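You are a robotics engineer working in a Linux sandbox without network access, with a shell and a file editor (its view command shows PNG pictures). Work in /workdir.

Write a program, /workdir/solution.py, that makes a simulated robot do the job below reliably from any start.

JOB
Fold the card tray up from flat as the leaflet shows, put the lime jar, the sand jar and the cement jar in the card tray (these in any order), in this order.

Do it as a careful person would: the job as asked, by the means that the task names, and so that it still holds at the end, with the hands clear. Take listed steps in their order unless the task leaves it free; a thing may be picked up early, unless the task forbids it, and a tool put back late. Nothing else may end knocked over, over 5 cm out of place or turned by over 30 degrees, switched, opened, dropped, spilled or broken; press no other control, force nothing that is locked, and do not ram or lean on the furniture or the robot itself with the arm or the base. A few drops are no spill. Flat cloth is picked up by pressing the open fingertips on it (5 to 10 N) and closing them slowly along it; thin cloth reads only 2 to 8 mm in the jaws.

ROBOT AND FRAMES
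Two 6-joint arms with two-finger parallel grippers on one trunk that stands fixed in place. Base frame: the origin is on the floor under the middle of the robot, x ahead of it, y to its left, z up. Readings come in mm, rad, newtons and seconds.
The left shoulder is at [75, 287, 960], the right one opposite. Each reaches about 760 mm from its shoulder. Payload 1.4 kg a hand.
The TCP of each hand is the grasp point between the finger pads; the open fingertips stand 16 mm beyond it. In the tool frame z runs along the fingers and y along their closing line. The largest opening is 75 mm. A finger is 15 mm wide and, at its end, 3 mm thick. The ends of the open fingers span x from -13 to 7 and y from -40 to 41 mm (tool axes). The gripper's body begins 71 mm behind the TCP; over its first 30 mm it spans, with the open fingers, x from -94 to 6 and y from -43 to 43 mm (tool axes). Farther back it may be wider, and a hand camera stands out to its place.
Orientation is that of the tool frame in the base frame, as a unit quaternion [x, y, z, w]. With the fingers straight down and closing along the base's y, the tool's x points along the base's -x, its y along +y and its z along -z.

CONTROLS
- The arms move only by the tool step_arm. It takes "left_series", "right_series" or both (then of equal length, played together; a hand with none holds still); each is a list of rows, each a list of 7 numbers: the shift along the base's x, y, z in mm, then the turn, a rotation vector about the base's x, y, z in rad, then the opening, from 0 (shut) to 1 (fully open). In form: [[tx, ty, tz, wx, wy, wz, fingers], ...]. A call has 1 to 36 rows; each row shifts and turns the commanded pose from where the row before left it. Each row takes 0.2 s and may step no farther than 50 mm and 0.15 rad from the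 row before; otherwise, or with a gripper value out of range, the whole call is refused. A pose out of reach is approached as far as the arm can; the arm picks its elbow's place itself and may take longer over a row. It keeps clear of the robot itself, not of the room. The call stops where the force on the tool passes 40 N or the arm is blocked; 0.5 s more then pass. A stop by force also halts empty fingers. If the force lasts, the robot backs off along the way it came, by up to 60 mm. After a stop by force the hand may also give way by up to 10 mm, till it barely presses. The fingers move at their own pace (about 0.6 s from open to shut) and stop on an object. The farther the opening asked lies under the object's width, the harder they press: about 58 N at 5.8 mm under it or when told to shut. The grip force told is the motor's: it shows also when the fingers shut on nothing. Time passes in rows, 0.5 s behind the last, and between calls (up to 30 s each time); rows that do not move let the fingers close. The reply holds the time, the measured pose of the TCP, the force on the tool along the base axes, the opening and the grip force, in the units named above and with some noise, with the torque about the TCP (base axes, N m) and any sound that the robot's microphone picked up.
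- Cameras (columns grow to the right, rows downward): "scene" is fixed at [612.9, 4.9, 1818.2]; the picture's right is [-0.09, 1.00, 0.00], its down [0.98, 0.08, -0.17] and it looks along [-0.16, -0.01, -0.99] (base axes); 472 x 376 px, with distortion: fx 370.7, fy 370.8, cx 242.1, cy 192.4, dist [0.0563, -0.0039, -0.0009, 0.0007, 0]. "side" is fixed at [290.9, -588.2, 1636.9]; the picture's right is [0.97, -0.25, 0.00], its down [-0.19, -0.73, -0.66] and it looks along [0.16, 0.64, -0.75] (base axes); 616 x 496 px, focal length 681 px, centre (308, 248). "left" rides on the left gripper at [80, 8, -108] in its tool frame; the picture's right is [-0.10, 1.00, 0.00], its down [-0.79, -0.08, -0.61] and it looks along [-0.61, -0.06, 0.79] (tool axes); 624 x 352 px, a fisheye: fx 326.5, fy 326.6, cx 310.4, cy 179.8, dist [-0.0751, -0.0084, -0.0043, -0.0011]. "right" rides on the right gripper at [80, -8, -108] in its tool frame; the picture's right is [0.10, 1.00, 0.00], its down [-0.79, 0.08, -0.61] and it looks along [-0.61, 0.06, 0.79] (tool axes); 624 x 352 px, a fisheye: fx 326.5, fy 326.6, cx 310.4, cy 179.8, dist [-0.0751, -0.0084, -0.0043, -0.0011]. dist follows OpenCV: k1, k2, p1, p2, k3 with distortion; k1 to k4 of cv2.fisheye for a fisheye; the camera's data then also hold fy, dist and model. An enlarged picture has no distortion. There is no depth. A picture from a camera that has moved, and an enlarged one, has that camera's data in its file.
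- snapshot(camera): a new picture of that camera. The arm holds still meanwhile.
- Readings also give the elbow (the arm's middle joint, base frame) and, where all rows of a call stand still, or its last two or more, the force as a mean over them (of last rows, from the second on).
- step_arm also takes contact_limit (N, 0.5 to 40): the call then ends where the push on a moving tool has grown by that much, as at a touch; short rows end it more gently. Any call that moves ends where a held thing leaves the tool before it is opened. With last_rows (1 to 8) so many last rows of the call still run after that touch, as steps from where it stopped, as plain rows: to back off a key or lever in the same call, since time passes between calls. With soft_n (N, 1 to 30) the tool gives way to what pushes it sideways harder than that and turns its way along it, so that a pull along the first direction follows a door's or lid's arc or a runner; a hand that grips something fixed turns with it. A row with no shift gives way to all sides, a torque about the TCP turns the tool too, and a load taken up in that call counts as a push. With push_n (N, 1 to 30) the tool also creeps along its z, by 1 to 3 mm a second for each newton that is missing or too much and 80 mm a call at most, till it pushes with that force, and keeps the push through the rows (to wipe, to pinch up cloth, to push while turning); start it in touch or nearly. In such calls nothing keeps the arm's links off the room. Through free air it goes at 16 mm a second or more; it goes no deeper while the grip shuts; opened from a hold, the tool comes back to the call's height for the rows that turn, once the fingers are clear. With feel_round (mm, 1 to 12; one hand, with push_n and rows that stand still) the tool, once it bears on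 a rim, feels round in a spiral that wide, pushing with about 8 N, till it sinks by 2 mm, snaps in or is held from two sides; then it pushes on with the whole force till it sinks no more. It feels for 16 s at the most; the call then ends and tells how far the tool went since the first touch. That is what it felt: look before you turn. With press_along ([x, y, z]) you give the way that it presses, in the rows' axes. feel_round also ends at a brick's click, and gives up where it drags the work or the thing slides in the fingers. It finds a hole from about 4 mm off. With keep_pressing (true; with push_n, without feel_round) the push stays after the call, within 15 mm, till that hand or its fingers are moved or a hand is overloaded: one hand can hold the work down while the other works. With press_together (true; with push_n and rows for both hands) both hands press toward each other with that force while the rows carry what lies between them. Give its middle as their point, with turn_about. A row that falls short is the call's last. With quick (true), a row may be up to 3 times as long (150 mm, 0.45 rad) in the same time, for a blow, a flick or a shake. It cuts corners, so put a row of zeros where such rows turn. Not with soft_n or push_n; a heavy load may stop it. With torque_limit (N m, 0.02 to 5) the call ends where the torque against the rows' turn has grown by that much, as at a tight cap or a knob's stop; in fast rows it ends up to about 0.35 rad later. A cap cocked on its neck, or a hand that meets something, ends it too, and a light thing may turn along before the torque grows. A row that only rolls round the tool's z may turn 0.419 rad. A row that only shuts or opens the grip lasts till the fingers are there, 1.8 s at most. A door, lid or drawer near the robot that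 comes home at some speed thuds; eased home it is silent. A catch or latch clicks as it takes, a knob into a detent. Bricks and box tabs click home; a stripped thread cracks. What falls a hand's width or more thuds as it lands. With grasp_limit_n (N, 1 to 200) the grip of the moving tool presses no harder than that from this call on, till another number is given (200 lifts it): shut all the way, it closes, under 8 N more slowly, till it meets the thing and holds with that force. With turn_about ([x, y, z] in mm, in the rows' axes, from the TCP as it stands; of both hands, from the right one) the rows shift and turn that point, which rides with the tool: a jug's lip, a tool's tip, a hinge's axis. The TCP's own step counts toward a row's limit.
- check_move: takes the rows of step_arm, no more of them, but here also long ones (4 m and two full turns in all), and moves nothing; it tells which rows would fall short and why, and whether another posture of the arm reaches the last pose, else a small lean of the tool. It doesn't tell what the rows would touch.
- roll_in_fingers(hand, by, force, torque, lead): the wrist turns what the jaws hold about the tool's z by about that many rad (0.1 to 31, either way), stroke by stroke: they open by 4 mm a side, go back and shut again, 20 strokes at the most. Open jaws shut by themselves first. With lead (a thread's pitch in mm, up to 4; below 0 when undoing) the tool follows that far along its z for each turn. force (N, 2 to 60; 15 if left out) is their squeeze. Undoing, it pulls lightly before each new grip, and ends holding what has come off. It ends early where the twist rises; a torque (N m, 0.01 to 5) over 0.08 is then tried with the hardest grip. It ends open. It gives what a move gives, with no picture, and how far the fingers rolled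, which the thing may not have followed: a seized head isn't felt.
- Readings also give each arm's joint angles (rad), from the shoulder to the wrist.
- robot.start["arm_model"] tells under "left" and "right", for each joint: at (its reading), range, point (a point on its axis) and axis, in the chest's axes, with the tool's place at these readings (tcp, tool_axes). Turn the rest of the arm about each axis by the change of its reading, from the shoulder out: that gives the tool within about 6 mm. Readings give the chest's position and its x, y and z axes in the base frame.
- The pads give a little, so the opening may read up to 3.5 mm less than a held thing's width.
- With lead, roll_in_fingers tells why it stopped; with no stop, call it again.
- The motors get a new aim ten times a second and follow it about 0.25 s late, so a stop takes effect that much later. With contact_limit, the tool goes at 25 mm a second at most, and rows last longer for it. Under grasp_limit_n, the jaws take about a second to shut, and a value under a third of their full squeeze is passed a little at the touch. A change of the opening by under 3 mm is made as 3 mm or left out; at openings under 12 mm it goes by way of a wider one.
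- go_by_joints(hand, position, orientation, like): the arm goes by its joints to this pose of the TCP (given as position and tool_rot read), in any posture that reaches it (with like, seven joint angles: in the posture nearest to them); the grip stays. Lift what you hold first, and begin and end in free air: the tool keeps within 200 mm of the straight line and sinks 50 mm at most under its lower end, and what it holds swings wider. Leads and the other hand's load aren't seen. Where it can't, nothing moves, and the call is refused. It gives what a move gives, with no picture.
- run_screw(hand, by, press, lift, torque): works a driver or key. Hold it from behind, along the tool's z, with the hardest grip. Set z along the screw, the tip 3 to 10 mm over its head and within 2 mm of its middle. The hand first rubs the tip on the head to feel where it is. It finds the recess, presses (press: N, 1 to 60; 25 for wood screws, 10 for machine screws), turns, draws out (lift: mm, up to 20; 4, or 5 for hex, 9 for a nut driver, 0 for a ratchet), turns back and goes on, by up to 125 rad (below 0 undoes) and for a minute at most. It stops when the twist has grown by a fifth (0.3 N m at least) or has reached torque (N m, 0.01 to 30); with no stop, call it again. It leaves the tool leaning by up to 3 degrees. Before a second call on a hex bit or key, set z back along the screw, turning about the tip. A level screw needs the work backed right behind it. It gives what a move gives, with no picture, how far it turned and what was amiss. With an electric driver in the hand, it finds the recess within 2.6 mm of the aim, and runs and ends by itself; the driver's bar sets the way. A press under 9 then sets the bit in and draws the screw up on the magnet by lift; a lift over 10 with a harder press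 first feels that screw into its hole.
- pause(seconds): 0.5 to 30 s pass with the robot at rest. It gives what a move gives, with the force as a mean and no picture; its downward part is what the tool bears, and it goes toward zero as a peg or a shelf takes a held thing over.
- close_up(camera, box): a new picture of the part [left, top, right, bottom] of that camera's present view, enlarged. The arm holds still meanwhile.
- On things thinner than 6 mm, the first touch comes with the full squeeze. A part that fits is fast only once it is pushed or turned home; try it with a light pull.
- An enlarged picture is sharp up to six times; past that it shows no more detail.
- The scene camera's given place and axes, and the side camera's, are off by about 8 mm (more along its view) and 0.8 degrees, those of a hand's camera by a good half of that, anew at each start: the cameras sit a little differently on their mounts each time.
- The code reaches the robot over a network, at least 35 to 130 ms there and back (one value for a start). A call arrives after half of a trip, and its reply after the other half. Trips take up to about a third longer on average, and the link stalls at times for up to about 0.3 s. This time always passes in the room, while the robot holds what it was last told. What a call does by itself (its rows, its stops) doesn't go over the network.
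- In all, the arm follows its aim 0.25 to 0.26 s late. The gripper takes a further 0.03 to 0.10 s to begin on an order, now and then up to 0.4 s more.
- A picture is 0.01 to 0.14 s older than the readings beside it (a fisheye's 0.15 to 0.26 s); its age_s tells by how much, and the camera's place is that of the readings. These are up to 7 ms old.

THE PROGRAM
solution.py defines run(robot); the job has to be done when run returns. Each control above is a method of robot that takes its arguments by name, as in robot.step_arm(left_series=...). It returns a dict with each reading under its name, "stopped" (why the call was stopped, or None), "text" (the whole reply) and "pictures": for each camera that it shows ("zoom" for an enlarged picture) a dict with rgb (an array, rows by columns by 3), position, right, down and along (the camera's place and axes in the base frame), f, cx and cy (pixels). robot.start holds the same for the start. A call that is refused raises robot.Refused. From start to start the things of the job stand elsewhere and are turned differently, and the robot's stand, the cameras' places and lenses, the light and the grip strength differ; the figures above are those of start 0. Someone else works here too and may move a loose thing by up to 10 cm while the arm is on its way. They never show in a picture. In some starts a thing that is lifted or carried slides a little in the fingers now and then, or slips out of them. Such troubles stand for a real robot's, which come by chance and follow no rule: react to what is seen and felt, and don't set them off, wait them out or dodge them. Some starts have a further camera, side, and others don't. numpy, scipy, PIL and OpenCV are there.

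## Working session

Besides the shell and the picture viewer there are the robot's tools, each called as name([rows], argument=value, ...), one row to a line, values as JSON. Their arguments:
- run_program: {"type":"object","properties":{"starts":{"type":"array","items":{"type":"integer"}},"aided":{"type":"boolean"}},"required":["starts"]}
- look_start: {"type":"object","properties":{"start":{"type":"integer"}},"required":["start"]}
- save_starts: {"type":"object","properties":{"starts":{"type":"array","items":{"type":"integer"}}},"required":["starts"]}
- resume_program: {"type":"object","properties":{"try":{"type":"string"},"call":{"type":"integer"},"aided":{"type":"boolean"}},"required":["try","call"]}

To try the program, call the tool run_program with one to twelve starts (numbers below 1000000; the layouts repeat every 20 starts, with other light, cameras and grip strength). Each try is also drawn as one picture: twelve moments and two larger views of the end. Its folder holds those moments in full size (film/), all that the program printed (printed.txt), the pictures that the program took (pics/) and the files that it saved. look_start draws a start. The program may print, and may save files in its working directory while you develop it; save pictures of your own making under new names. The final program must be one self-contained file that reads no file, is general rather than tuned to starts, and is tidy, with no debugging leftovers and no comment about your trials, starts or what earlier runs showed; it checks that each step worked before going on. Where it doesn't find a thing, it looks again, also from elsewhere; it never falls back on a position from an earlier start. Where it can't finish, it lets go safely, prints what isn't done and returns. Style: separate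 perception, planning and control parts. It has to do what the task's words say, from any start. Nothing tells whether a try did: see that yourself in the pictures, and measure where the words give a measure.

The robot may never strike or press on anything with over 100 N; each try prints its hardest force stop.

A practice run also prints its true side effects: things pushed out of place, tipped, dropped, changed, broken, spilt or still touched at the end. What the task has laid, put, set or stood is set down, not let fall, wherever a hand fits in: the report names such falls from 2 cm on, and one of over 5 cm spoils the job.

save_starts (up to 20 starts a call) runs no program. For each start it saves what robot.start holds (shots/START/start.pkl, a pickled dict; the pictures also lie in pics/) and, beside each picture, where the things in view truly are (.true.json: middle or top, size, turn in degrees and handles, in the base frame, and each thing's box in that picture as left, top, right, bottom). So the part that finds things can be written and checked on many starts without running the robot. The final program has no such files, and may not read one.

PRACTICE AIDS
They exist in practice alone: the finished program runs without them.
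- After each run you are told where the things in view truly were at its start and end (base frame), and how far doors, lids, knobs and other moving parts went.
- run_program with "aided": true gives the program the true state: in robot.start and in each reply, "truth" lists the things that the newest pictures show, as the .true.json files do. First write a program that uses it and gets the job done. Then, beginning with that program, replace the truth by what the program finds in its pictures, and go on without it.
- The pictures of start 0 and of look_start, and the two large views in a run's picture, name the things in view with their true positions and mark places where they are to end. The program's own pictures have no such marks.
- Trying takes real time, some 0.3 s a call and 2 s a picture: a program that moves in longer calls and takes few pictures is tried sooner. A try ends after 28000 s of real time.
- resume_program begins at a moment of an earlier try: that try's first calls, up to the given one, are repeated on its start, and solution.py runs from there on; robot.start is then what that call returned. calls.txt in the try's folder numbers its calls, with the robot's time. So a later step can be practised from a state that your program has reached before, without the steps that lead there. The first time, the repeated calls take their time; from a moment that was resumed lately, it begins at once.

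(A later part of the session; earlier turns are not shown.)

run_program(starts=[200,201,202,203,204,205,206,207,208,209], aided=false)

```text
start 200: the program ran to its end; ended at 790 s after 473 calls; force stops 1, the hardest at 40 N; side effects: none; picture: runs/087_start200/film.png
truly, at the start (base frame, mm): card tray middle [418.0, 129.0, 741.0], turned -87.0 degrees; lime jar middle [477.0, -167.0, 777.0], turned -102.0 degrees; card tray inside top [422.0, 129.0, 743.0], turned -87.0 degrees; sand jar middle [557.0, -183.0, 777.0], turned -102.0 degrees; cement jar middle [637.0, -199.0, 777.0], turned -102.0 degrees; card tray front wall middle [322.0, 124.0, 741.0], turned to 0.0 degrees (shut 90.0, open 0.0); card tray left front ear middle [317.0, 258.0, 741.0], turned to 0.0 degrees (shut 90.0, open 0.0); card tray right front ear middle [331.0, -11.0, 741.0], turned to 0.0 degrees (shut 90.0, open 0.0); card tray left outer wall middle [411.0, 266.0, 741.0], turned to 0.0 degrees (shut 90.0, open 0.0); card tray left wall top middle [409.0, 298.0, 741.0], turned to 0.0 degrees (shut 90.0, open 0.0); card tray right outer wall middle [425.0, -9.0, 741.0], turned to 0.0 degrees (shut 90.0, open 0.0); card tray back wall middle [514.0, 133.0, 741.0], turned to 0.0 degrees (shut 90.0, open 0.0); card tray left inner wall middle [408.0, 330.0, 741.0], turned to 0.0 degrees (shut 90.0, open 0.0); card tray right wall top middle [427.0, -41.0, 741.0], turned to 0.0 degrees (shut 90.0, open 0.0); card tray left back ear middle [505.0, 268.0, 741.0], turned to 0.0 degrees (shut 90.0, open 0.0); card tray right inner wall middle [428.0, -73.0, 741.0], turned to 0.0 degrees (shut 90.0, open 0.0)
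truly, at the end (base frame, mm): card tray middle [393.0, 64.0, 741.0], turned -90.0 degrees; lime jar middle [389.0, 119.0, 776.0], turned -54.0 degrees; card tray inside top [397.0, 64.0, 743.0], turned -90.0 degrees; sand jar middle [411.0, 69.0, 776.0], turned -59.0 degrees; cement jar middle [387.0, 16.0, 776.0], turned -57.0 degrees; card tray left wall top middle [392.0, 169.0, 800.0], turned to 81.8 degrees (shut 90.0, open 0.0); card tray left front ear middle [355.0, 169.0, 769.0], turned to 89.6 degrees (shut 90.0, open 0.0); card tray left outer wall middle [392.0, 172.0, 771.0], turned to 89.6 degrees (shut 90.0, open 0.0); card tray left inner wall middle [392.0, 165.0, 772.0], turned to 97.4 degrees (shut 90.0, open 0.0); card tray left back ear middle [429.0, 169.0, 770.0], turned to 89.6 degrees (shut 90.0, open 0.0); card tray right wall top middle [393.0, -41.0, 800.0], turned to 85.5 degrees (shut 90.0, open 0.0); card tray right front ear middle [356.0, -41.0, 769.0], turned to 89.6 degrees (shut 90.0, open 0.0); jar tray middle [557.0, -183.0, 745.0], turned -102.0 degrees
truly, parts that move: card tray front wall turns from 90 (shut) to 0 (open) degrees: 0 at the start, 0 to 130.5 on the way, 89.9 at the end; card tray left front ear turns from 90 (shut) to 0 (open) degrees: 0 at the start, 0 to 145.5 on the way, 89.6 at the end; card tray right front ear turns from 90 (shut) to 0 (open) degrees: 0 at the start, -0.1 to 148 on the way, 89.6 at the end; card tray left outer wall turns from 90 (shut) to 0 (open) degrees: 0 at the start, 0 to 90.4 on the way, 89.6 at the end; card tray left wall top turns from 90 (shut) to 0 (open) degrees: 0 at the start, 0 to 96.1 on the way, 81.8 at the end; card tray right outer wall turns from 90 (shut) to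 0 (open) degrees: 0 at the start, 0 to 91.3 on the way, 89.5 at the end; card tray back wall turns from 90 (shut) to 0 (open) degrees: 0 at the start, 0 to 153.2 on the way, 89.4 at the end; card tray left inner wall turns from 90 (shut) to 0 (open) degrees: 0 at the start, 0 to 101.2 on the way, 97.4 at the end
moving the sand jar: stopped in row 5 (right hand): the held thing left the tool; the commanded pose is now the measured one
The tray is folded and holds the three jars.

start 201: the program ran to its end; ended at 749 s after 450 calls; force stops 0; side effects: none; picture: runs/087_start201/film.png
truly, at the start (base frame, mm): card tray middle [355.0, 174.0, 741.0], turned -85.0 degrees; lime jar middle [428.0, -204.0, 777.0], turned -68.0 degrees; card tray inside top [359.0, 174.0, 743.0], turned -85.0 degrees; sand jar middle [504.0, -174.0, 777.0], turned -68.0 degrees; cement jar middle [580.0, -144.0, 777.0], turned -68.0 degrees; card tray right outer wall middle [368.0, 37.0, 741.0], turned to 0.0 degrees (shut 90.0, open 0.0); card tray right front ear middle [274.0, 31.0, 741.0], turned to 0.0 degrees (shut 90.0, open 0.0); card tray front wall middle [260.0, 165.0, 741.0], turned to 0.0 degrees (shut 90.0, open 0.0); card tray right inner wall middle [374.0, -27.0, 741.0], turned to 0.0 degrees (shut 90.0, open 0.0); jar tray middle [504.0, -174.0, 745.0], turned -68.0 degrees; card tray right wall top middle [371.0, 4.0, 741.0], turned to 0.0 degrees (shut 90.0, open 0.0); card tray right back ear middle [461.0, 48.0, 741.0], turned to 0.0 degrees (shut 90.0, open 0.0); card tray back wall middle [450.0, 182.0, 741.0], turned to 0.0 degrees (shut 90.0, open 0.0); card tray left front ear middle [248.0, 299.0, 741.0], turned to 0.0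 degrees (shut 90.0, open 0.0); card tray left outer wall middle [342.0, 310.0, 741.0], turned to 0.0 degrees (shut 90.0, open 0.0); card tray left wall top middle [339.0, 343.0, 741.0], turned to 0.0 degrees (shut 90.0, open 0.0)
truly, at the end (base frame, mm): card tray middle [386.0, 60.0, 741.0], turned -91.0 degrees; lime jar middle [402.0, 59.0, 776.0], turned -23.0 degrees; card tray inside top [390.0, 60.0, 743.0], turned -91.0 degrees; sand jar middle [382.0, 111.0, 776.0], turned -24.0 degrees; cement jar middle [379.0, 9.0, 776.0], turned -23.0 degrees; card tray left wall top middle [389.0, 166.0, 800.0], turned to 82.1 degrees (shut 90.0, open 0.0); card tray left front ear middle [352.0, 166.0, 769.0], turned to 89.6 degrees (shut 90.0, open 0.0); card tray left outer wall middle [389.0, 169.0, 771.0], turned to 89.6 degrees (shut 90.0, open 0.0); card tray left inner wall middle [388.0, 162.0, 772.0], turned to 97.2 degrees (shut 90.0, open 0.0); card tray left back ear middle [426.0, 165.0, 770.0], turned to 89.6 degrees (shut 90.0, open 0.0); jar tray middle [504.0, -174.0, 745.0], turned -68.0 degrees; card tray right wall top middle [384.0, -45.0, 800.0], turned to 80.5 degrees (shut 90.0, open 0.0); card tray right front ear middle [348.0, -44.0, 769.0], turned to 89.6 degrees (shut 90.0, open 0.0); card tray right outer wall middle [384.0, -48.0, 771.0], turned to 89.6 degrees (shut 90.0, open 0.0)
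truly, parts that move: card tray right outer wall turns from 90 (shut) to 0 (open) degrees: 0 at the start, 0 to 91.5 on the way, 89.6 at the end; card tray right front ear turns from 90 (shut) to 0 (open) degrees: 0 at the start, 0 to 147.7 on the way, 89.6 at the end; card tray front wall turns from 90 (shut) to 0 (open) degrees: 0 at the start, 0 to 127.8 on the way, 90 at the end; card tray right inner wall turns from 90 (shut) to 0 (open) degrees: 0 at the start, 0 to 99.7 on the way, 98.7 at the end; card tray right wall top turns from 90 (shut) to 0 (open) degrees: 0 at the start, 0 to 80.7 on the way, 80.5 at the end; card tray right back ear turns from 90 (shut) to 0 (open) degrees: 0 at the start, -44.3 to 142.3 on the way, 89.6 at the end; card tray back wall turns from 90 (shut) to 0 (open) degrees: 0 at the start, 0 to 153.1 on the way, 89.3 at the end; card tray left front ear turns from 90 (shut) to 0 (open) degrees: 0 at the start, 0 to 146.9 on the way, 89.6 at the end
The tray is folded and holds the three jars.

start 202: the program ran to its end; ended at 743 s after 457 calls; force stops 0; side effects: none; picture: runs/087_start202/film.png
truly, at the start (base frame, mm): card tray middle [315.0, 130.0, 741.0], turned -90.0 degrees; lime jar middle [488.0, -186.0, 777.0], turned 93.0 degrees; card tray inside top [319.0, 130.0, 743.0], turned -90.0 degrees; sand jar middle [406.0, -189.0, 777.0], turned 93.0 degrees; cement jar middle [324.0, -193.0, 777.0], turned 93.0 degrees; card tray front wall middle [219.0, 130.0, 741.0], turned to 0.0 degrees (shut 90.0, open 0.0); card tray back wall middle [411.0, 130.0, 741.0], turned to 0.0 degrees (shut 90.0, open 0.0); card tray right inner wall middle [315.0, -72.0, 741.0], turned to 0.0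 degrees (shut 90.0, open 0.0); card tray right wall top middle [315.0, -40.0, 741.0], turned to 0.0 degrees (shut 90.0, open 0.0); jar tray middle [406.0, -189.0, 745.0], turned 93.0 degrees; card tray right outer wall middle [315.0, -8.0, 741.0], turned to 0.0 degrees (shut 90.0, open 0.0); card tray left outer wall middle [315.0, 268.0, 741.0], turned to 0.0 degrees (shut 90.0, open 0.0); card tray right front ear middle [221.0, -5.0, 741.0], turned to 0.0 degrees (shut 90.0, open 0.0); card tray right back ear middle [409.0, -5.0, 741.0], turned to 0.0 degrees (shut 90.0, open 0.0); card tray left front ear middle [221.0, 265.0, 741.0], turned to 0.0 degrees (shut 90.0, open 0.0); card tray left back ear middle [409.0, 265.0, 741.0], turned to 0.0 degrees (shut 90.0, open 0.0)
truly, at the end (base frame, mm): card tray middle [387.0, 60.0, 741.0], turned -91.0 degrees; lime jar middle [381.0, 9.0, 776.0], turned 138.0 degrees; card tray inside top [391.0, 60.0, 743.0], turned -91.0 degrees; sand jar middle [382.0, 107.0, 776.0], turned 138.0 degrees; cement jar middle [405.0, 61.0, 776.0], turned 138.0 degrees; jar tray middle [406.0, -189.0, 745.0], turned 93.0 degrees; card tray left wall top middle [388.0, 165.0, 800.0], turned to 81.9 degrees (shut 90.0, open 0.0); card tray left front ear middle [351.0, 165.0, 769.0], turned to 89.6 degrees (shut 90.0, open 0.0); card tray left outer wall middle [388.0, 168.0, 771.0], turned to 89.6 degrees (shut 90.0, open 0.0); card tray left inner wall middle [388.0, 161.0, 772.0], turned to 97.3 degrees (shut 90.0, open 0.0); card tray left back ear middle [425.0, 165.0, 770.0], turned to 89.6 degrees (shut 90.0, open 0.0); card tray right wall top middle [385.0, -45.0, 800.0], turned to 81.9 degrees (shut 90.0, open 0.0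); card tray right front ear middle [349.0, -45.0, 769.0], turned to 89.6 degrees (shut 90.0, open 0.0); card tray right outer wall middle [385.0, -49.0, 771.0], turned to 89.6 degrees (shut 90.0, open 0.0)
truly, parts that move: card tray front wall turns from 90 (shut) to 0 (open) degrees: 0 at the start, 0 to 131.7 on the way, 90 at the end; card tray back wall turns from 90 (shut) to 0 (open) degrees: 0 at the start, 0 to 154 on the way, 89.4 at the end; card tray right inner wall turns from 90 (shut) to 0 (open) degrees: 0 at the start, 0 to 105.4 on the way, 97.3 at the end; card tray right wall top turns from 90 (shut) to 0 (open) degrees: 0 at the start, 0 to 95.1 on the way, 81.9 at the end; card tray right outer wall turns from 90 (shut) to 0 (open) degrees: 0 at the start, 0 to 91.5 on the way, 89.6 at the end; card tray left outer wall turns from 90 (shut) to 0 (open) degrees: 0 at the start, 0 to 90.4 on the way, 89.6 at the end; card tray right front ear turns from 90 (shut) to 0 (open) degrees: 0 at the start, 0 to 146.4 on the way, 89.6 at the end; card tray right back ear turns from 90 (shut) to 0 (open) degrees: 0 at the start, -48 to 144 on the way, 89.6 at the end
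The tray is folded and holds the three jars.

start 203: the program ran to its end; ended at 769 s after 472 calls; force stops 0; side effects: none; picture: runs/087_start203/film.png
truly, at the start (base frame, mm): card tray middle [415.0, 230.0, 741.0], turned -90.0 degrees; lime jar middle [515.0, -83.0, 777.0], turned 91.0 degrees; card tray inside top [419.0, 230.0, 743.0], turned -90.0 degrees; sand jar middle [433.0, -84.0, 777.0], turned 91.0 degrees; cement jar middle [351.0, -85.0, 777.0], turned 91.0 degrees; card tray right front ear middle [321.0, 95.0, 741.0], turned to 0.0 degrees (shut 90.0, open 0.0); card tray front wall middle [319.0, 230.0, 741.0], turned to 0.0 degrees (shut 90.0, open 0.0); card tray right outer wall middle [415.0, 92.0, 741.0], turned to 0.0 degrees (shut 90.0, open 0.0); card tray right wall top middle [415.0, 60.0, 741.0], turned to 0.0 degrees (shut 90.0, open 0.0); card tray right inner wall middle [415.0, 28.0, 741.0], turned to 0.0 degrees (shut 90.0, open 0.0); card tray left front ear middle [321.0, 365.0, 741.0], turned to 0.0 degrees (shut 90.0, open 0.0); card tray right back ear middle [509.0, 95.0, 741.0], turned to 0.0 degrees (shut 90.0, open 0.0); card tray back wall middle [511.0, 230.0, 741.0], turned to 0.0 degrees (shut 90.0, open 0.0); card tray left outer wall middle [415.0, 368.0, 741.0], turned to 0.0 degrees (shut 90.0, open 0.0); card tray left wall top middle [415.0, 400.0, 741.0], turned to 0.0 degrees (shut 90.0, open 0.0); jar tray middle [433.0, -84.0, 745.0], turned 91.0 degrees
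truly, at the end (base frame, mm): card tray middle [386.0, 118.0, 741.0], turned -90.0 degrees; lime jar middle [384.0, 66.0, 776.0], turned 135.0 degrees; sand jar middle [405.0, 121.0, 776.0], turned 136.0 degrees; cement jar middle [385.0, 168.0, 776.0], turned 136.0 degrees; card tray left wall top middle [387.0, 223.0, 800.0], turned to 82.7 degrees (shut 90.0, open 0.0); card tray left front ear middle [350.0, 223.0, 769.0], turned to 89.6 degrees (shut 90.0, open 0.0); card tray left outer wall middle [387.0, 227.0, 771.0], turned to 89.6 degrees (shut 90.0, open 0.0); card tray left inner wall middle [387.0, 219.0, 772.0], turned to 96.5 degrees (shut 90.0, open 0.0); card tray left back ear middle [424.0, 223.0, 770.0], turned to 89.6 degrees (shut 90.0, open 0.0); card tray front wall middle [320.0, 118.0, 771.0], turned to 90.4 degrees (shut 90.0, open 0.0); jar tray middle [434.0, -84.0, 745.0], turned 91.0 degrees
truly, parts that move: card tray right front ear turns from 90 (shut) to 0 (open) degrees: 0 at the start, 0 to 144.5 on the way, 89.6 at the end; card tray front wall turns from 90 (shut) to 0 (open) degrees: 0 at the start, 0 to 125.6 on the way, 90.4 at the end; card tray right outer wall turns from 90 (shut) to 0 (open) degrees: 0 at the start, 0 to 91.2 on the way, 89.6 at the end; card tray right wall top turns from 90 (shut) to 0 (open) degrees: 0 at the start, 0 to 87.1 on the way, 82.2 at the end; card tray right inner wall turns from 90 (shut) to 0 (open) degrees: 0 at the start, 0 to 106.1 on the way, 97.1 at the end; card tray left front ear turns from 90 (shut) to 0 (open) degrees: 0 at the start, 0 to 141.2 on the way, 89.6 at the end; card tray right back ear turns from 90 (shut) to 0 (open) degrees: 0 at the start, -45.3 to 143 on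 the way, 89.6 at the end; card tray back wall turns from 90 (shut) to 0 (open) degrees: 0 at the start, 0 to 153.3 on the way, 89.3 at the end
The tray is folded and holds the three jars.

start 204: the program ran to its end; ended at 755 s after 464 calls; force stops 2, the hardest at 40 N; side effects: none; picture: runs/087_start204/film.png
truly, at the start (base frame, mm): card tray middle [315.0, 130.0, 741.0], turned -90.0 degrees; lime jar middle [463.0, -250.0, 777.0], turned 79.0 degrees; card tray inside top [319.0, 130.0, 743.0], turned -90.0 degrees; sand jar middle [383.0, -234.0, 777.0], turned 79.0 degrees; cement jar middle [302.0, -219.0, 777.0], turned 79.0 degrees; card tray front wall middle [219.0, 130.0, 741.0], turned to 0.0 degrees (shut 90.0, open 0.0); card tray right outer wall middle [315.0, -8.0, 741.0], turned to 0.0 degrees (shut 90.0, open 0.0); card tray right front ear middle [221.0, -5.0, 741.0], turned to 0.0 degrees (shut 90.0, open 0.0); card tray right wall top middle [315.0, -40.0, 741.0], turned to 0.0 degrees (shut 90.0, open 0.0); card tray right inner wall middle [315.0, -72.0, 741.0], turned to 0.0 degrees (shut 90.0, open 0.0); card tray back wall middle [411.0, 130.0, 741.0], turned to 0.0 degrees (shut 90.0, open 0.0); card tray right back ear middle [409.0, -5.0, 741.0], turned to 0.0 degrees (shut 90.0, open 0.0); jar tray middle [383.0, -234.0, 745.0], turned 79.0 degrees; card tray left front ear middle [221.0, 265.0, 741.0], turned to 0.0 degrees (shut 90.0, open 0.0); card tray left outer wall middle [315.0, 268.0, 741.0], turned to 0.0 degrees (shut 90.0, open 0.0); card tray left wall top middle [315.0, 300.0, 741.0], turned to 0.0 degrees (shut 90.0, open 0.0)
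truly, at the end (base frame, mm): card tray middle [396.0, 64.0, 741.0], turned -90.0 degrees; lime jar middle [391.0, 10.0, 776.0], turned 124.0 degrees; card tray inside top [400.0, 64.0, 743.0], turned -90.0 degrees; sand jar middle [391.0, 110.0, 776.0], turned 124.0 degrees; cement jar middle [412.0, 62.0, 776.0], turned 124.0 degrees; jar tray middle [383.0, -234.0, 745.0], turned 79.0 degrees; card tray left wall top middle [396.0, 169.0, 800.0], turned to 82.7 degrees (shut 90.0, open 0.0); card tray left front ear middle [360.0, 169.0, 769.0], turned to 89.6 degrees (shut 90.0, open 0.0); card tray left outer wall middle [396.0, 172.0, 771.0], turned to 89.6 degrees (shut 90.0, open 0.0); card tray left inner wall middle [396.0, 165.0, 772.0], turned to 96.5 degrees (shut 90.0, open 0.0); card tray left back ear middle [433.0, 169.0, 770.0], turned to 89.6 degrees (shut 90.0, open 0.0); card tray right wall top middle [396.0, -42.0, 800.0], turned to 83.7 degrees (shut 90.0, open 0.0); card tray right front ear middle [359.0, -41.0, 769.0], turned to 89.6 degrees (shut 90.0, open 0.0)
truly, parts that move: card tray front wall turns from 90 (shut) to 0 (open) degrees: 0 at the start, 0 to 132 on the way, 90.1 at the end; card tray right outer wall turns from 90 (shut) to 0 (open) degrees: 0 at the start, 0 to 91.1 on the way, 89.5 at the end; card tray right front ear turns from 90 (shut) to 0 (open) degrees: 0 at the start, 0 to 146.2 on the way, 89.6 at the end; card tray right wall top turns from 90 (shut) to 0 (open) degrees: 0 at the start, 0 to 84.1 on the way, 83.7 at the end; card tray right inner wall turns from 90 (shut) to 0 (open) degrees: 0 at the start, 0 to 96.3 on the way, 95.5 at the end; card tray back wall turns from 90 (shut) to 0 (open)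 degrees: 0 at the start, 0 to 153.7 on the way, 89.3 at the end; card tray right back ear turns from 90 (shut) to 0 (open) degrees: 0 at the start, -46.8 to 145.2 on the way, 89.6 at the end; card tray left front ear turns from 90 (shut) to 0 (open) degrees: 0 at the start, 0 to 142.6 on the way, 89.6 at the end
raising a wall: stopped in row 5 (left hand): the force on the tool passed its limit at 40 N (the readings are from after the stop); the commanded pose is now the measured one
raising a wall: stopped in row 3 (left hand): the force on the tool passed its limit at 40 N (the readings are from after the stop); the commanded pose is now the measured one
The tray is folded and holds the three jars.

start 205: the program ran to its end; ended at 464 s after 317 calls; force stops 3, the hardest at 40 N; side effects: none; picture: runs/087_start205/film.png
truly, at the start (base frame, mm): card tray middle [365.0, 230.0, 741.0], turned -90.0 degrees; lime jar middle [537.0, -98.0, 777.0], turned 82.0 degrees; card tray inside top [369.0, 230.0, 743.0], turned -90.0 degrees; sand jar middle [456.0, -86.0, 777.0], turned 82.0 degrees; cement jar middle [375.0, -74.0, 777.0], turned 82.0 degrees; card tray front wall middle [269.0, 230.0, 741.0], turned to 0.0 degrees (shut 90.0, open 0.0); card tray right outer wall middle [365.0, 92.0, 741.0], turned to 0.0 degrees (shut 90.0, open 0.0); card tray back wall middle [461.0, 230.0, 741.0], turned to 0.0 degrees (shut 90.0, open 0.0); card tray right front ear middle [271.0, 95.0, 741.0], turned to 0.0 degrees (shut 90.0, open 0.0); card tray left outer wall middle [365.0, 368.0, 741.0], turned to 0.0 degrees (shut 90.0, open 0.0); card tray left front ear middle [271.0, 365.0, 741.0], turned to 0.0 degrees (shut 90.0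, open 0.0); card tray right wall top middle [365.0, 60.0, 741.0], turned to 0.0 degrees (shut 90.0, open 0.0); card tray right back ear middle [459.0, 95.0, 741.0], turned to 0.0 degrees (shut 90.0, open 0.0); card tray left wall top middle [365.0, 400.0, 741.0], turned to 0.0 degrees (shut 90.0, open 0.0); card tray right inner wall middle [365.0, 28.0, 741.0], turned to 0.0 degrees (shut 90.0, open 0.0); card tray left back ear middle [459.0, 365.0, 741.0], turned to 0.0 degrees (shut 90.0, open 0.0)
truly, at the end (base frame, mm): card tray middle [297.0, 255.0, 741.0], turned -90.0 degrees; lime jar middle [537.0, -98.0, 777.0], turned 82.0 degrees; card tray inside top [301.0, 255.0, 743.0], turned -90.0 degrees; sand jar middle [456.0, -86.0, 777.0], turned 82.0 degrees; cement jar middle [375.0, -74.0, 777.0], turned 82.0 degrees; card tray left front ear middle [224.0, 390.0, 768.0], turned to -0.0 degrees (shut 90.0, open 0.0); card tray front wall middle [223.0, 255.0, 770.0], turned to 75.1 degrees (shut 90.0, open 0.0); card tray left outer wall middle [297.0, 392.0, 742.0], turned to 0.1 degrees (shut 90.0, open 0.0); card tray left wall top middle [298.0, 425.0, 742.0], turned to 0.0 degrees (shut 90.0, open 0.0); card tray left back ear middle [374.0, 388.0, 768.0], turned to -14.2 degrees (shut 90.0, open 0.0); card tray left inner wall middle [298.0, 456.0, 742.0], turned to -0.0 degrees (shut 90.0, open 0.0); card tray back wall middle [367.0, 255.0, 771.0], turned to 83.8 degrees (shut 90.0, open 0.0); card tray right front ear middle [223.0, 120.0, 768.0], turned to -0.1 degrees (shut 90.0, open 0.0); card tray right outer wall middle [297.0, 117.0, 742.0], turned to 0.1 degrees (shut 90.0, open 0.0); card tray right back ear middle [374.0, 121.0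, 768.0], turned to -14.2 degrees (shut 90.0, open 0.0); card tray right wall top middle [297.0, 85.0, 742.0], turned to -0.0 degrees (shut 90.0, open 0.0)
truly, parts that move: card tray front wall turns from 90 (shut) to 0 (open) degrees: 0 at the start, 0 to 134 on the way, 75.1 at the end; card tray right outer wall turns from 90 (shut) to 0 (open) degrees: 0 at the start, 0 to 0.5 on the way, 0.1 at the end; card tray back wall turns from 90 (shut) to 0 (open) degrees: 0 at the start, 0 to 150.7 on the way, 83.8 at the end; card tray right front ear turns from 90 (shut) to 0 (open) degrees: 0 at the start, -0.1 to 0.1 on the way, -0.1 at the end; card tray left outer wall turns from 90 (shut) to 0 (open) degrees: 0 at the start, 0 to 0.7 on the way, 0.1 at the end; card tray left front ear turns from 90 (shut) to 0 (open) degrees: 0 at the start, 0 to 0.1 on the way, -0 at the end; card tray right wall top turns from 90 (shut) to 0 (open) degrees: 0 at the start, -0.1 to 0 on the way, -0 at the end; card tray right back ear turns from 90 (shut) to 0 (open) degrees: 0 at the start, -35.5 to 0 on the way, -14.2 at the end
raising a wall: stopped in row 24 (left hand): the force on the tool passed its limit at 40 N (the readings are from after the stop); the commanded pose is now the measured one
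raising a wall: stopped in row 4 (left hand): the force on the tool passed its limit at 40 N (the readings are from after the stop); the commanded pose is now the measured one
raising a wall: stopped in row 3 (left hand): the force on the tool passed its limit at 40 N (the readings are from after the stop); the commanded pose is now the measured one
make up the right end: the left arm fell short
make up the right end: the left arm fell short
make up the right end: the left arm fell short
make up the right end: the left arm fell short
Not done: make up the right end; make up the left end; put the jars in the tray

start 206: the program ran to its end; ended at 792 s after 456 calls; force stops 0; side effects: none; picture: runs/087_start206/film.png
truly, at the start (base frame, mm): card tray middle [395.0, 126.0, 741.0], turned -88.0 degrees; lime jar middle [486.0, -180.0, 777.0], turned -92.0 degrees; card tray inside top [399.0, 126.0, 743.0], turned -88.0 degrees; sand jar middle [568.0, -183.0, 777.0], turned -92.0 degrees; cement jar middle [650.0, -185.0, 777.0], turned -92.0 degrees; card tray front wall middle [300.0, 123.0, 741.0], turned to 0.0 degrees (shut 90.0, open 0.0); card tray right front ear middle [305.0, -11.0, 741.0], turned to 0.0 degrees (shut 90.0, open 0.0); card tray left front ear middle [298.0, 258.0, 741.0], turned to 0.0 degrees (shut 90.0, open 0.0); card tray right outer wall middle [399.0, -12.0, 741.0], turned to 0.0 degrees (shut 90.0, open 0.0); card tray left outer wall middle [392.0, 263.0, 741.0], turned to 0.0 degrees (shut 90.0, open 0.0); card tray back wall middle [491.0, 128.0, 741.0], turned to 0.0 degrees (shut 90.0, open 0.0); card tray right wall top middle [400.0, -44.0, 741.0], turned to 0.0 degrees (shut 90.0,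 open 0.0); card tray right inner wall middle [401.0, -76.0, 741.0], turned to 0.0 degrees (shut 90.0, open 0.0); card tray left wall top middle [391.0, 295.0, 741.0], turned to 0.0 degrees (shut 90.0, open 0.0); card tray right back ear middle [493.0, -6.0, 741.0], turned to 0.0 degrees (shut 90.0, open 0.0); card tray left inner wall middle [390.0, 327.0, 741.0], turned to 0.0 degrees (shut 90.0, open 0.0)
truly, at the end (base frame, mm): card tray middle [385.0, 60.0, 741.0], turned -91.0 degrees; lime jar middle [381.0, 110.0, 776.0], turned -48.0 degrees; card tray inside top [389.0, 59.0, 743.0], turned -91.0 degrees; sand jar middle [402.0, 62.0, 776.0], turned -48.0 degrees; cement jar middle [379.0, 12.0, 776.0], turned -3.0 degrees; card tray left wall top middle [386.0, 165.0, 800.0], turned to 82.9 degrees (shut 90.0, open 0.0); card tray left front ear middle [349.0, 165.0, 769.0], turned to 89.6 degrees (shut 90.0, open 0.0); card tray left outer wall middle [386.0, 168.0, 771.0], turned to 89.6 degrees (shut 90.0, open 0.0); card tray left inner wall middle [386.0, 161.0, 772.0], turned to 96.3 degrees (shut 90.0, open 0.0); card tray left back ear middle [423.0, 164.0, 770.0], turned to 89.6 degrees (shut 90.0, open 0.0); card tray right wall top middle [384.0, -46.0, 800.0], turned to 82.1 degrees (shut 90.0, open 0.0); card tray right front ear middle [347.0, -45.0, 769.0], turned to 89.6 degrees (shut 90.0, open 0.0); card tray right outer wall middle [384.0, -49.0, 771.0], turned to 89.6 degrees (shut 90.0, open 0.0)
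truly, parts that move: card tray front wall turns from 90 (shut) to 0 (open) degrees: 0 at the start, 0 to 127.9 on the way, 90.6 at the end; card tray right front ear turns from 90 (shut) to 0 (open) degrees: 0 at the start, 0 to 147.8 on the way, 89.6 at the end; card tray left front ear turns from 90 (shut) to 0 (open) degrees: 0 at the start, 0 to 145.3 on the way, 89.6 at the end; card tray right outer wall turns from 90 (shut) to 0 (open) degrees: 0 at the start, 0 to 91 on the way, 89.6 at the end; card tray left outer wall turns from 90 (shut) to 0 (open) degrees: 0 at the start, 0 to 90.4 on the way, 89.6 at the end; card tray back wall turns from 90 (shut) to 0 (open) degrees: 0 at the start, 0 to 153.2 on the way, 89.3 at the end; card tray right wall top turns from 90 (shut) to 0 (open) degrees: 0 at the start, 0 to 95.8 on the way, 82.1 at the end; card tray right inner wall turns from 90 (shut) to 0 (open) degrees: 0 at the start, 0 to 104.7 on the way, 97.1 at the end
The tray is folded and holds the three jars.

start 207: the program ran to its end; ended at 782 s after 466 calls; force stops 0; side effects: none; picture: runs/087_start207/film.png
truly, at the start (base frame, mm): card tray middle [303.0, 123.0, 741.0], turned -94.0 degrees; lime jar middle [248.0, -192.0, 777.0], turned -91.0 degrees; card tray inside top [307.0, 123.0, 743.0], turned -94.0 degrees; sand jar middle [330.0, -194.0, 777.0], turned -91.0 degrees; cement jar middle [412.0, -196.0, 777.0], turned -91.0 degrees; jar tray middle [330.0, -194.0, 745.0], turned -91.0 degrees; card tray right inner wall middle [290.0, -78.0, 741.0], turned to 0.0 degrees (shut 90.0, open 0.0); card tray right outer wall middle [294.0, -14.0, 741.0], turned to 0.0 degrees (shut 90.0, open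 0.0); card tray front wall middle [208.0, 129.0, 741.0], turned to 0.0 degrees (shut 90.0, open 0.0); card tray right front ear middle [201.0, -5.0, 741.0], turned to 0.0 degrees (shut 90.0, open 0.0); card tray right wall top middle [292.0, -46.0, 741.0], turned to 0.0 degrees (shut 90.0, open 0.0); card tray back wall middle [399.0, 117.0, 741.0], turned to 0.0 degrees (shut 90.0, open 0.0); card tray right back ear middle [389.0, -17.0, 741.0], turned to 0.0 degrees (shut 90.0, open 0.0); card tray left outer wall middle [312.0, 261.0, 741.0], turned to 0.0 degrees (shut 90.0, open 0.0); card tray left front ear middle [218.0, 264.0, 741.0], turned to 0.0 degrees (shut 90.0, open 0.0); card tray left wall top middle [314.0, 293.0, 741.0], turned to 0.0 degrees (shut 90.0, open 0.0)
truly, at the end (base frame, mm): card tray middle [393.0, 60.0, 741.0], turned -89.0 degrees; lime jar middle [389.0, 12.0, 776.0], turned -90.0 degrees; sand jar middle [412.0, 65.0, 776.0], turned -48.0 degrees; cement jar middle [386.0, 109.0, 776.0], turned -45.0 degrees; jar tray middle [330.0, -194.0, 745.0], turned -91.0 degrees; card tray left wall top middle [392.0, 165.0, 800.0], turned to 80.7 degrees (shut 90.0, open 0.0); card tray left front ear middle [355.0, 164.0, 769.0], turned to 89.6 degrees (shut 90.0, open 0.0); card tray left outer wall middle [392.0, 168.0, 771.0], turned to 89.6 degrees (shut 90.0, open 0.0); card tray left inner wall middle [392.0, 161.0, 772.0], turned to 98.5 degrees (shut 90.0, open 0.0); card tray right wall top middle [394.0, -46.0, 800.0], turned to 80.6 degrees (shut 90.0, open 0.0); card tray right front ear middle [358.0, -46.0, 769.0], turned to 89.6 degrees (shut 90.0, open 0.0); card tray right outer wall middle [394.0, -49.0, 771.0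], turned to 89.6 degrees (shut 90.0, open 0.0)
truly, parts that move: card tray right inner wall turns from 90 (shut) to 0 (open) degrees: 0 at the start, 0 to 99.8 on the way, 98.6 at the end; card tray right outer wall turns from 90 (shut) to 0 (open) degrees: 0 at the start, 0 to 91.6 on the way, 89.6 at the end; card tray front wall turns from 90 (shut) to 0 (open) degrees: 0 at the start, 0 to 127 on the way, 90 at the end; card tray right front ear turns from 90 (shut) to 0 (open) degrees: 0 at the start, 0 to 148.4 on the way, 89.6 at the end; card tray right wall top turns from 90 (shut) to 0 (open) degrees: 0 at the start, 0 to 97.2 on the way, 80.6 at the end; card tray back wall turns from 90 (shut) to 0 (open) degrees: 0 at the start, 0 to 154.4 on the way, 89.3 at the end; card tray right back ear turns from 90 (shut) to 0 (open) degrees: 0 at the start, -49.4 to 145 on the way, 89.6 at the end; card tray left outer wall turns from 90 (shut) to 0 (open) degrees: 0 at the start, -0.3 to 90.4 on the way, 89.6 at the end
moving the sand jar: stopped in row 6 (right hand): the held thing left the tool; the commanded pose is now the measured one
The tray is folded and holds the three jars.

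start 208: the program ran to its end; ended at 757 s after 452 calls; force stops 0; side effects: none; picture: runs/087_start208/film.png
truly, at the start (base frame, mm): card tray middle [365.0, 180.0, 741.0], turned -90.0 degrees; lime jar middle [323.0, -140.0, 777.0], turned -90.0 degrees; card tray inside top [369.0, 180.0, 743.0], turned -90.0 degrees; sand jar middle [405.0, -140.0, 777.0], turned -90.0 degrees; cement jar middle [487.0, -140.0, 777.0], turned -90.0 degrees; card tray front wall middle [269.0, 180.0, 741.0], turned to 0.0 degrees (shut 90.0, open 0.0); jar tray middle [405.0, -140.0, 745.0], turned -90.0 degrees; card tray back wall middle [461.0, 180.0, 741.0], turned to 0.0 degrees (shut 90.0, open 0.0); card tray left outer wall middle [365.0, 318.0, 741.0], turned to 0.0 degrees (shut 90.0, open 0.0); card tray right inner wall middle [365.0, -22.0, 741.0], turned to 0.0 degrees (shut 90.0, open 0.0); card tray left front ear middle [271.0, 315.0, 741.0], turned to 0.0 degrees (shut 90.0, open 0.0); card tray right outer wall middle [365.0, 42.0, 741.0], turned to 0.0 degrees (shut 90.0, open 0.0); card tray right wall top middle [365.0, 10.0, 741.0], turned to 0.0 degrees (shut 90.0, open 0.0); card tray left wall top middle [365.0, 350.0, 741.0], turned to 0.0 degrees (shut 90.0, open 0.0); card tray left back ear middle [459.0, 315.0, 741.0], turned to 0.0 degrees (shut 90.0, open 0.0); card tray right front ear middle [271.0, 45.0, 741.0], turned to 0.0 degrees (shut 90.0, open 0.0)
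truly, at the end (base frame, mm): card tray middle [389.0, 62.0, 741.0], turned -91.0 degrees; lime jar middle [404.0, 61.0, 776.0], turned -46.0 degrees; card tray inside top [393.0, 62.0, 743.0], turned -91.0 degrees; sand jar middle [382.0, 112.0, 776.0], turned -45.0 degrees; cement jar middle [381.0, 6.0, 776.0], turned -45.0 degrees; card tray left wall top middle [391.0, 167.0, 800.0], turned to 81.9 degrees (shut 90.0, open 0.0); card tray left front ear middle [354.0, 168.0, 769.0], turned to 89.6 degrees (shut 90.0, open 0.0); jar tray middle [405.0, -140.0, 745.0], turned -90.0 degrees; card tray left outer wall middle [391.0, 171.0, 771.0], turned to 89.6 degrees (shut 90.0, open 0.0); card tray left inner wall middle [391.0, 163.0, 772.0], turned to 97.3 degrees (shut 90.0, open 0.0); card tray left back ear middle [428.0, 167.0, 770.0], turned to 89.6 degrees (shut 90.0, open 0.0); card tray right wall top middle [387.0, -43.0, 800.0], turned to 85.0 degrees (shut 90.0, open 0.0); card tray right front ear middle [350.0, -42.0, 769.0], turned to 89.6 degrees (shut 90.0, open 0.0); card tray right outer wall middle [387.0, -46.0, 771.0], turned to 89.5 degrees (shut 90.0, open 0.0)
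truly, parts that move: card tray front wall turns from 90 (shut) to 0 (open) degrees: 0 at the start, 0 to 133.8 on the way, 90.2 at the end; card tray back wall turns from 90 (shut) to 0 (open) degrees: 0 at the start, 0 to 153 on the way, 89.3 at the end; card tray left outer wall turns from 90 (shut) to 0 (open) degrees: 0 at the start, 0 to 90.4 on the way, 89.6 at the end; card tray right inner wall turns from 90 (shut) to 0 (open) degrees: 0 at the start, -0.1 to 94.7 on the way, 94.3 at the end; card tray left front ear turns from 90 (shut) to 0 (open) degrees: 0 at the start, 0 to 141 on the way, 89.6 at the end; card tray right outer wall turns from 90 (shut) to 0 (open) degrees: 0 at the start, 0 to 91.2 on the way, 89.5 at the end; card tray right wall top turns from 90 (shut) to 0 (open) degrees: 0 at the start, -0.1 to 85.7 on the way, 85 at the end; card tray left wall top turns from 90 (shut) to 0 (open) degrees: 0 at the start, -0.1 to 91.6 on the way, 81.9 at the end
The tray is folded and holds the three jars.

start 209: the program ran to its end; ended at 751 s after 455 calls; force stops 1, the hardest at 40 N; side effects: none; picture: runs/087_start209/film.png
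truly, at the start (base frame, mm): card tray middle [365.0, 230.0, 741.0], turned -90.0 degrees; lime jar middle [278.0, -105.0, 777.0], turned -88.0 degrees; card tray inside top [369.0, 230.0, 743.0], turned -90.0 degrees; sand jar middle [360.0, -103.0, 777.0], turned -88.0 degrees; cement jar middle [442.0, -100.0, 777.0], turned -88.0 degrees; card tray right front ear middle [271.0, 95.0, 741.0], turned to 0.0 degrees (shut 90.0, open 0.0); card tray front wall middle [269.0, 230.0, 741.0], turned to 0.0 degrees (shut 90.0, open 0.0); card tray right outer wall middle [365.0, 93.0, 741.0], turned to 0.0 degrees (shut 90.0, open 0.0); card tray right wall top middle [365.0, 60.0, 741.0], turned to 0.0 degrees (shut 90.0, open 0.0); card tray right inner wall middle [365.0, 28.0, 741.0], turned to 0.0 degrees (shut 90.0, open 0.0); card tray right back ear middle [459.0, 96.0, 741.0], turned to 0.0 degrees (shut 90.0, open 0.0); card tray back wall middle [461.0, 230.0, 741.0], turned to 0.0 degrees (shut 90.0, open 0.0); card tray left front ear middle [271.0, 365.0, 741.0], turned to 0.0 degrees (shut 90.0, open 0.0); card tray left outer wall middle [365.0, 368.0, 741.0], turned to 0.0 degrees (shut 90.0, open 0.0); card tray left wall top middle [365.0, 400.0, 741.0], turned to 0.0 degrees (shut 90.0, open 0.0); card tray left back ear middle [459.0, 365.0, 741.0], turned to 0.0 degrees (shut 90.0, open 0.0)
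truly, at the end (base frame, mm): card tray middle [392.0, 99.0, 741.0], turned -89.0 degrees; lime jar middle [389.0, 50.0, 776.0], turned -88.0 degrees; card tray inside top [396.0, 99.0, 743.0], turned -89.0 degrees; sand jar middle [385.0, 145.0, 776.0], turned -43.0 degrees; cement jar middle [409.0, 98.0, 776.0], turned -42.0 degrees; card tray left wall top middle [390.0, 204.0, 800.0], turned to 81.6 degrees (shut 90.0, open 0.0); card tray left front ear middle [354.0, 204.0, 769.0], turned to 89.6 degrees (shut 90.0, open 0.0); card tray left outer wall middle [390.0, 208.0, 771.0], turned to 89.6 degrees (shut 90.0, open 0.0); card tray left inner wall middle [390.0, 201.0, 772.0], turned to 97.6 degrees (shut 90.0, open 0.0); card tray left back ear middle [427.0, 205.0, 770.0], turned to 89.6 degrees (shut 90.0, open 0.0); jar tray middle [360.0, -103.0, 745.0], turned -88.0 degrees; card tray front wall middle [325.0, 98.0, 771.0], turned to 90.0 degrees (shut 90.0, open 0.0); card tray leaflet middle [669.0, 381.0, 873.0], turned -90.0 degrees
truly, parts that move: card tray right front ear turns from 90 (shut) to 0 (open) degrees: 0 at the start, -2.4 to 146.6 on the way, 89.6 at the end; card tray front wall turns from 90 (shut) to 0 (open) degrees: 0 at the start, 0 to 136.3 on the way, 90 at the end; card tray right outer wall turns from 90 (shut) to 0 (open) degrees: 0 at the start, 0 to 91 on the way, 89.6 at the end; card tray right wall top turns from 90 (shut) to 0 (open) degrees: 0 at the start, 0 to 98.2 on the way, 82.5 at the end; card tray right inner wall turns from 90 (shut) to 0 (open) degrees: 0 at the start, 0 to 110.3 on the way, 96.7 at the end; card tray right back ear turns from 90 (shut) to 0 (open) degrees: 0 at the start, -40.7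 to 144 on the way, 89.6 at the end; card tray back wall turns from 90 (shut) to 0 (open) degrees: 0 at the start, 0 to 152 on the way, 89.3 at the end; card tray left front ear turns from 90 (shut) to 0 (open) degrees: 0 at the start, -2.4 to 141.3 on the way, 89.6 at the end
The tray is folded and holds the three jars.
```

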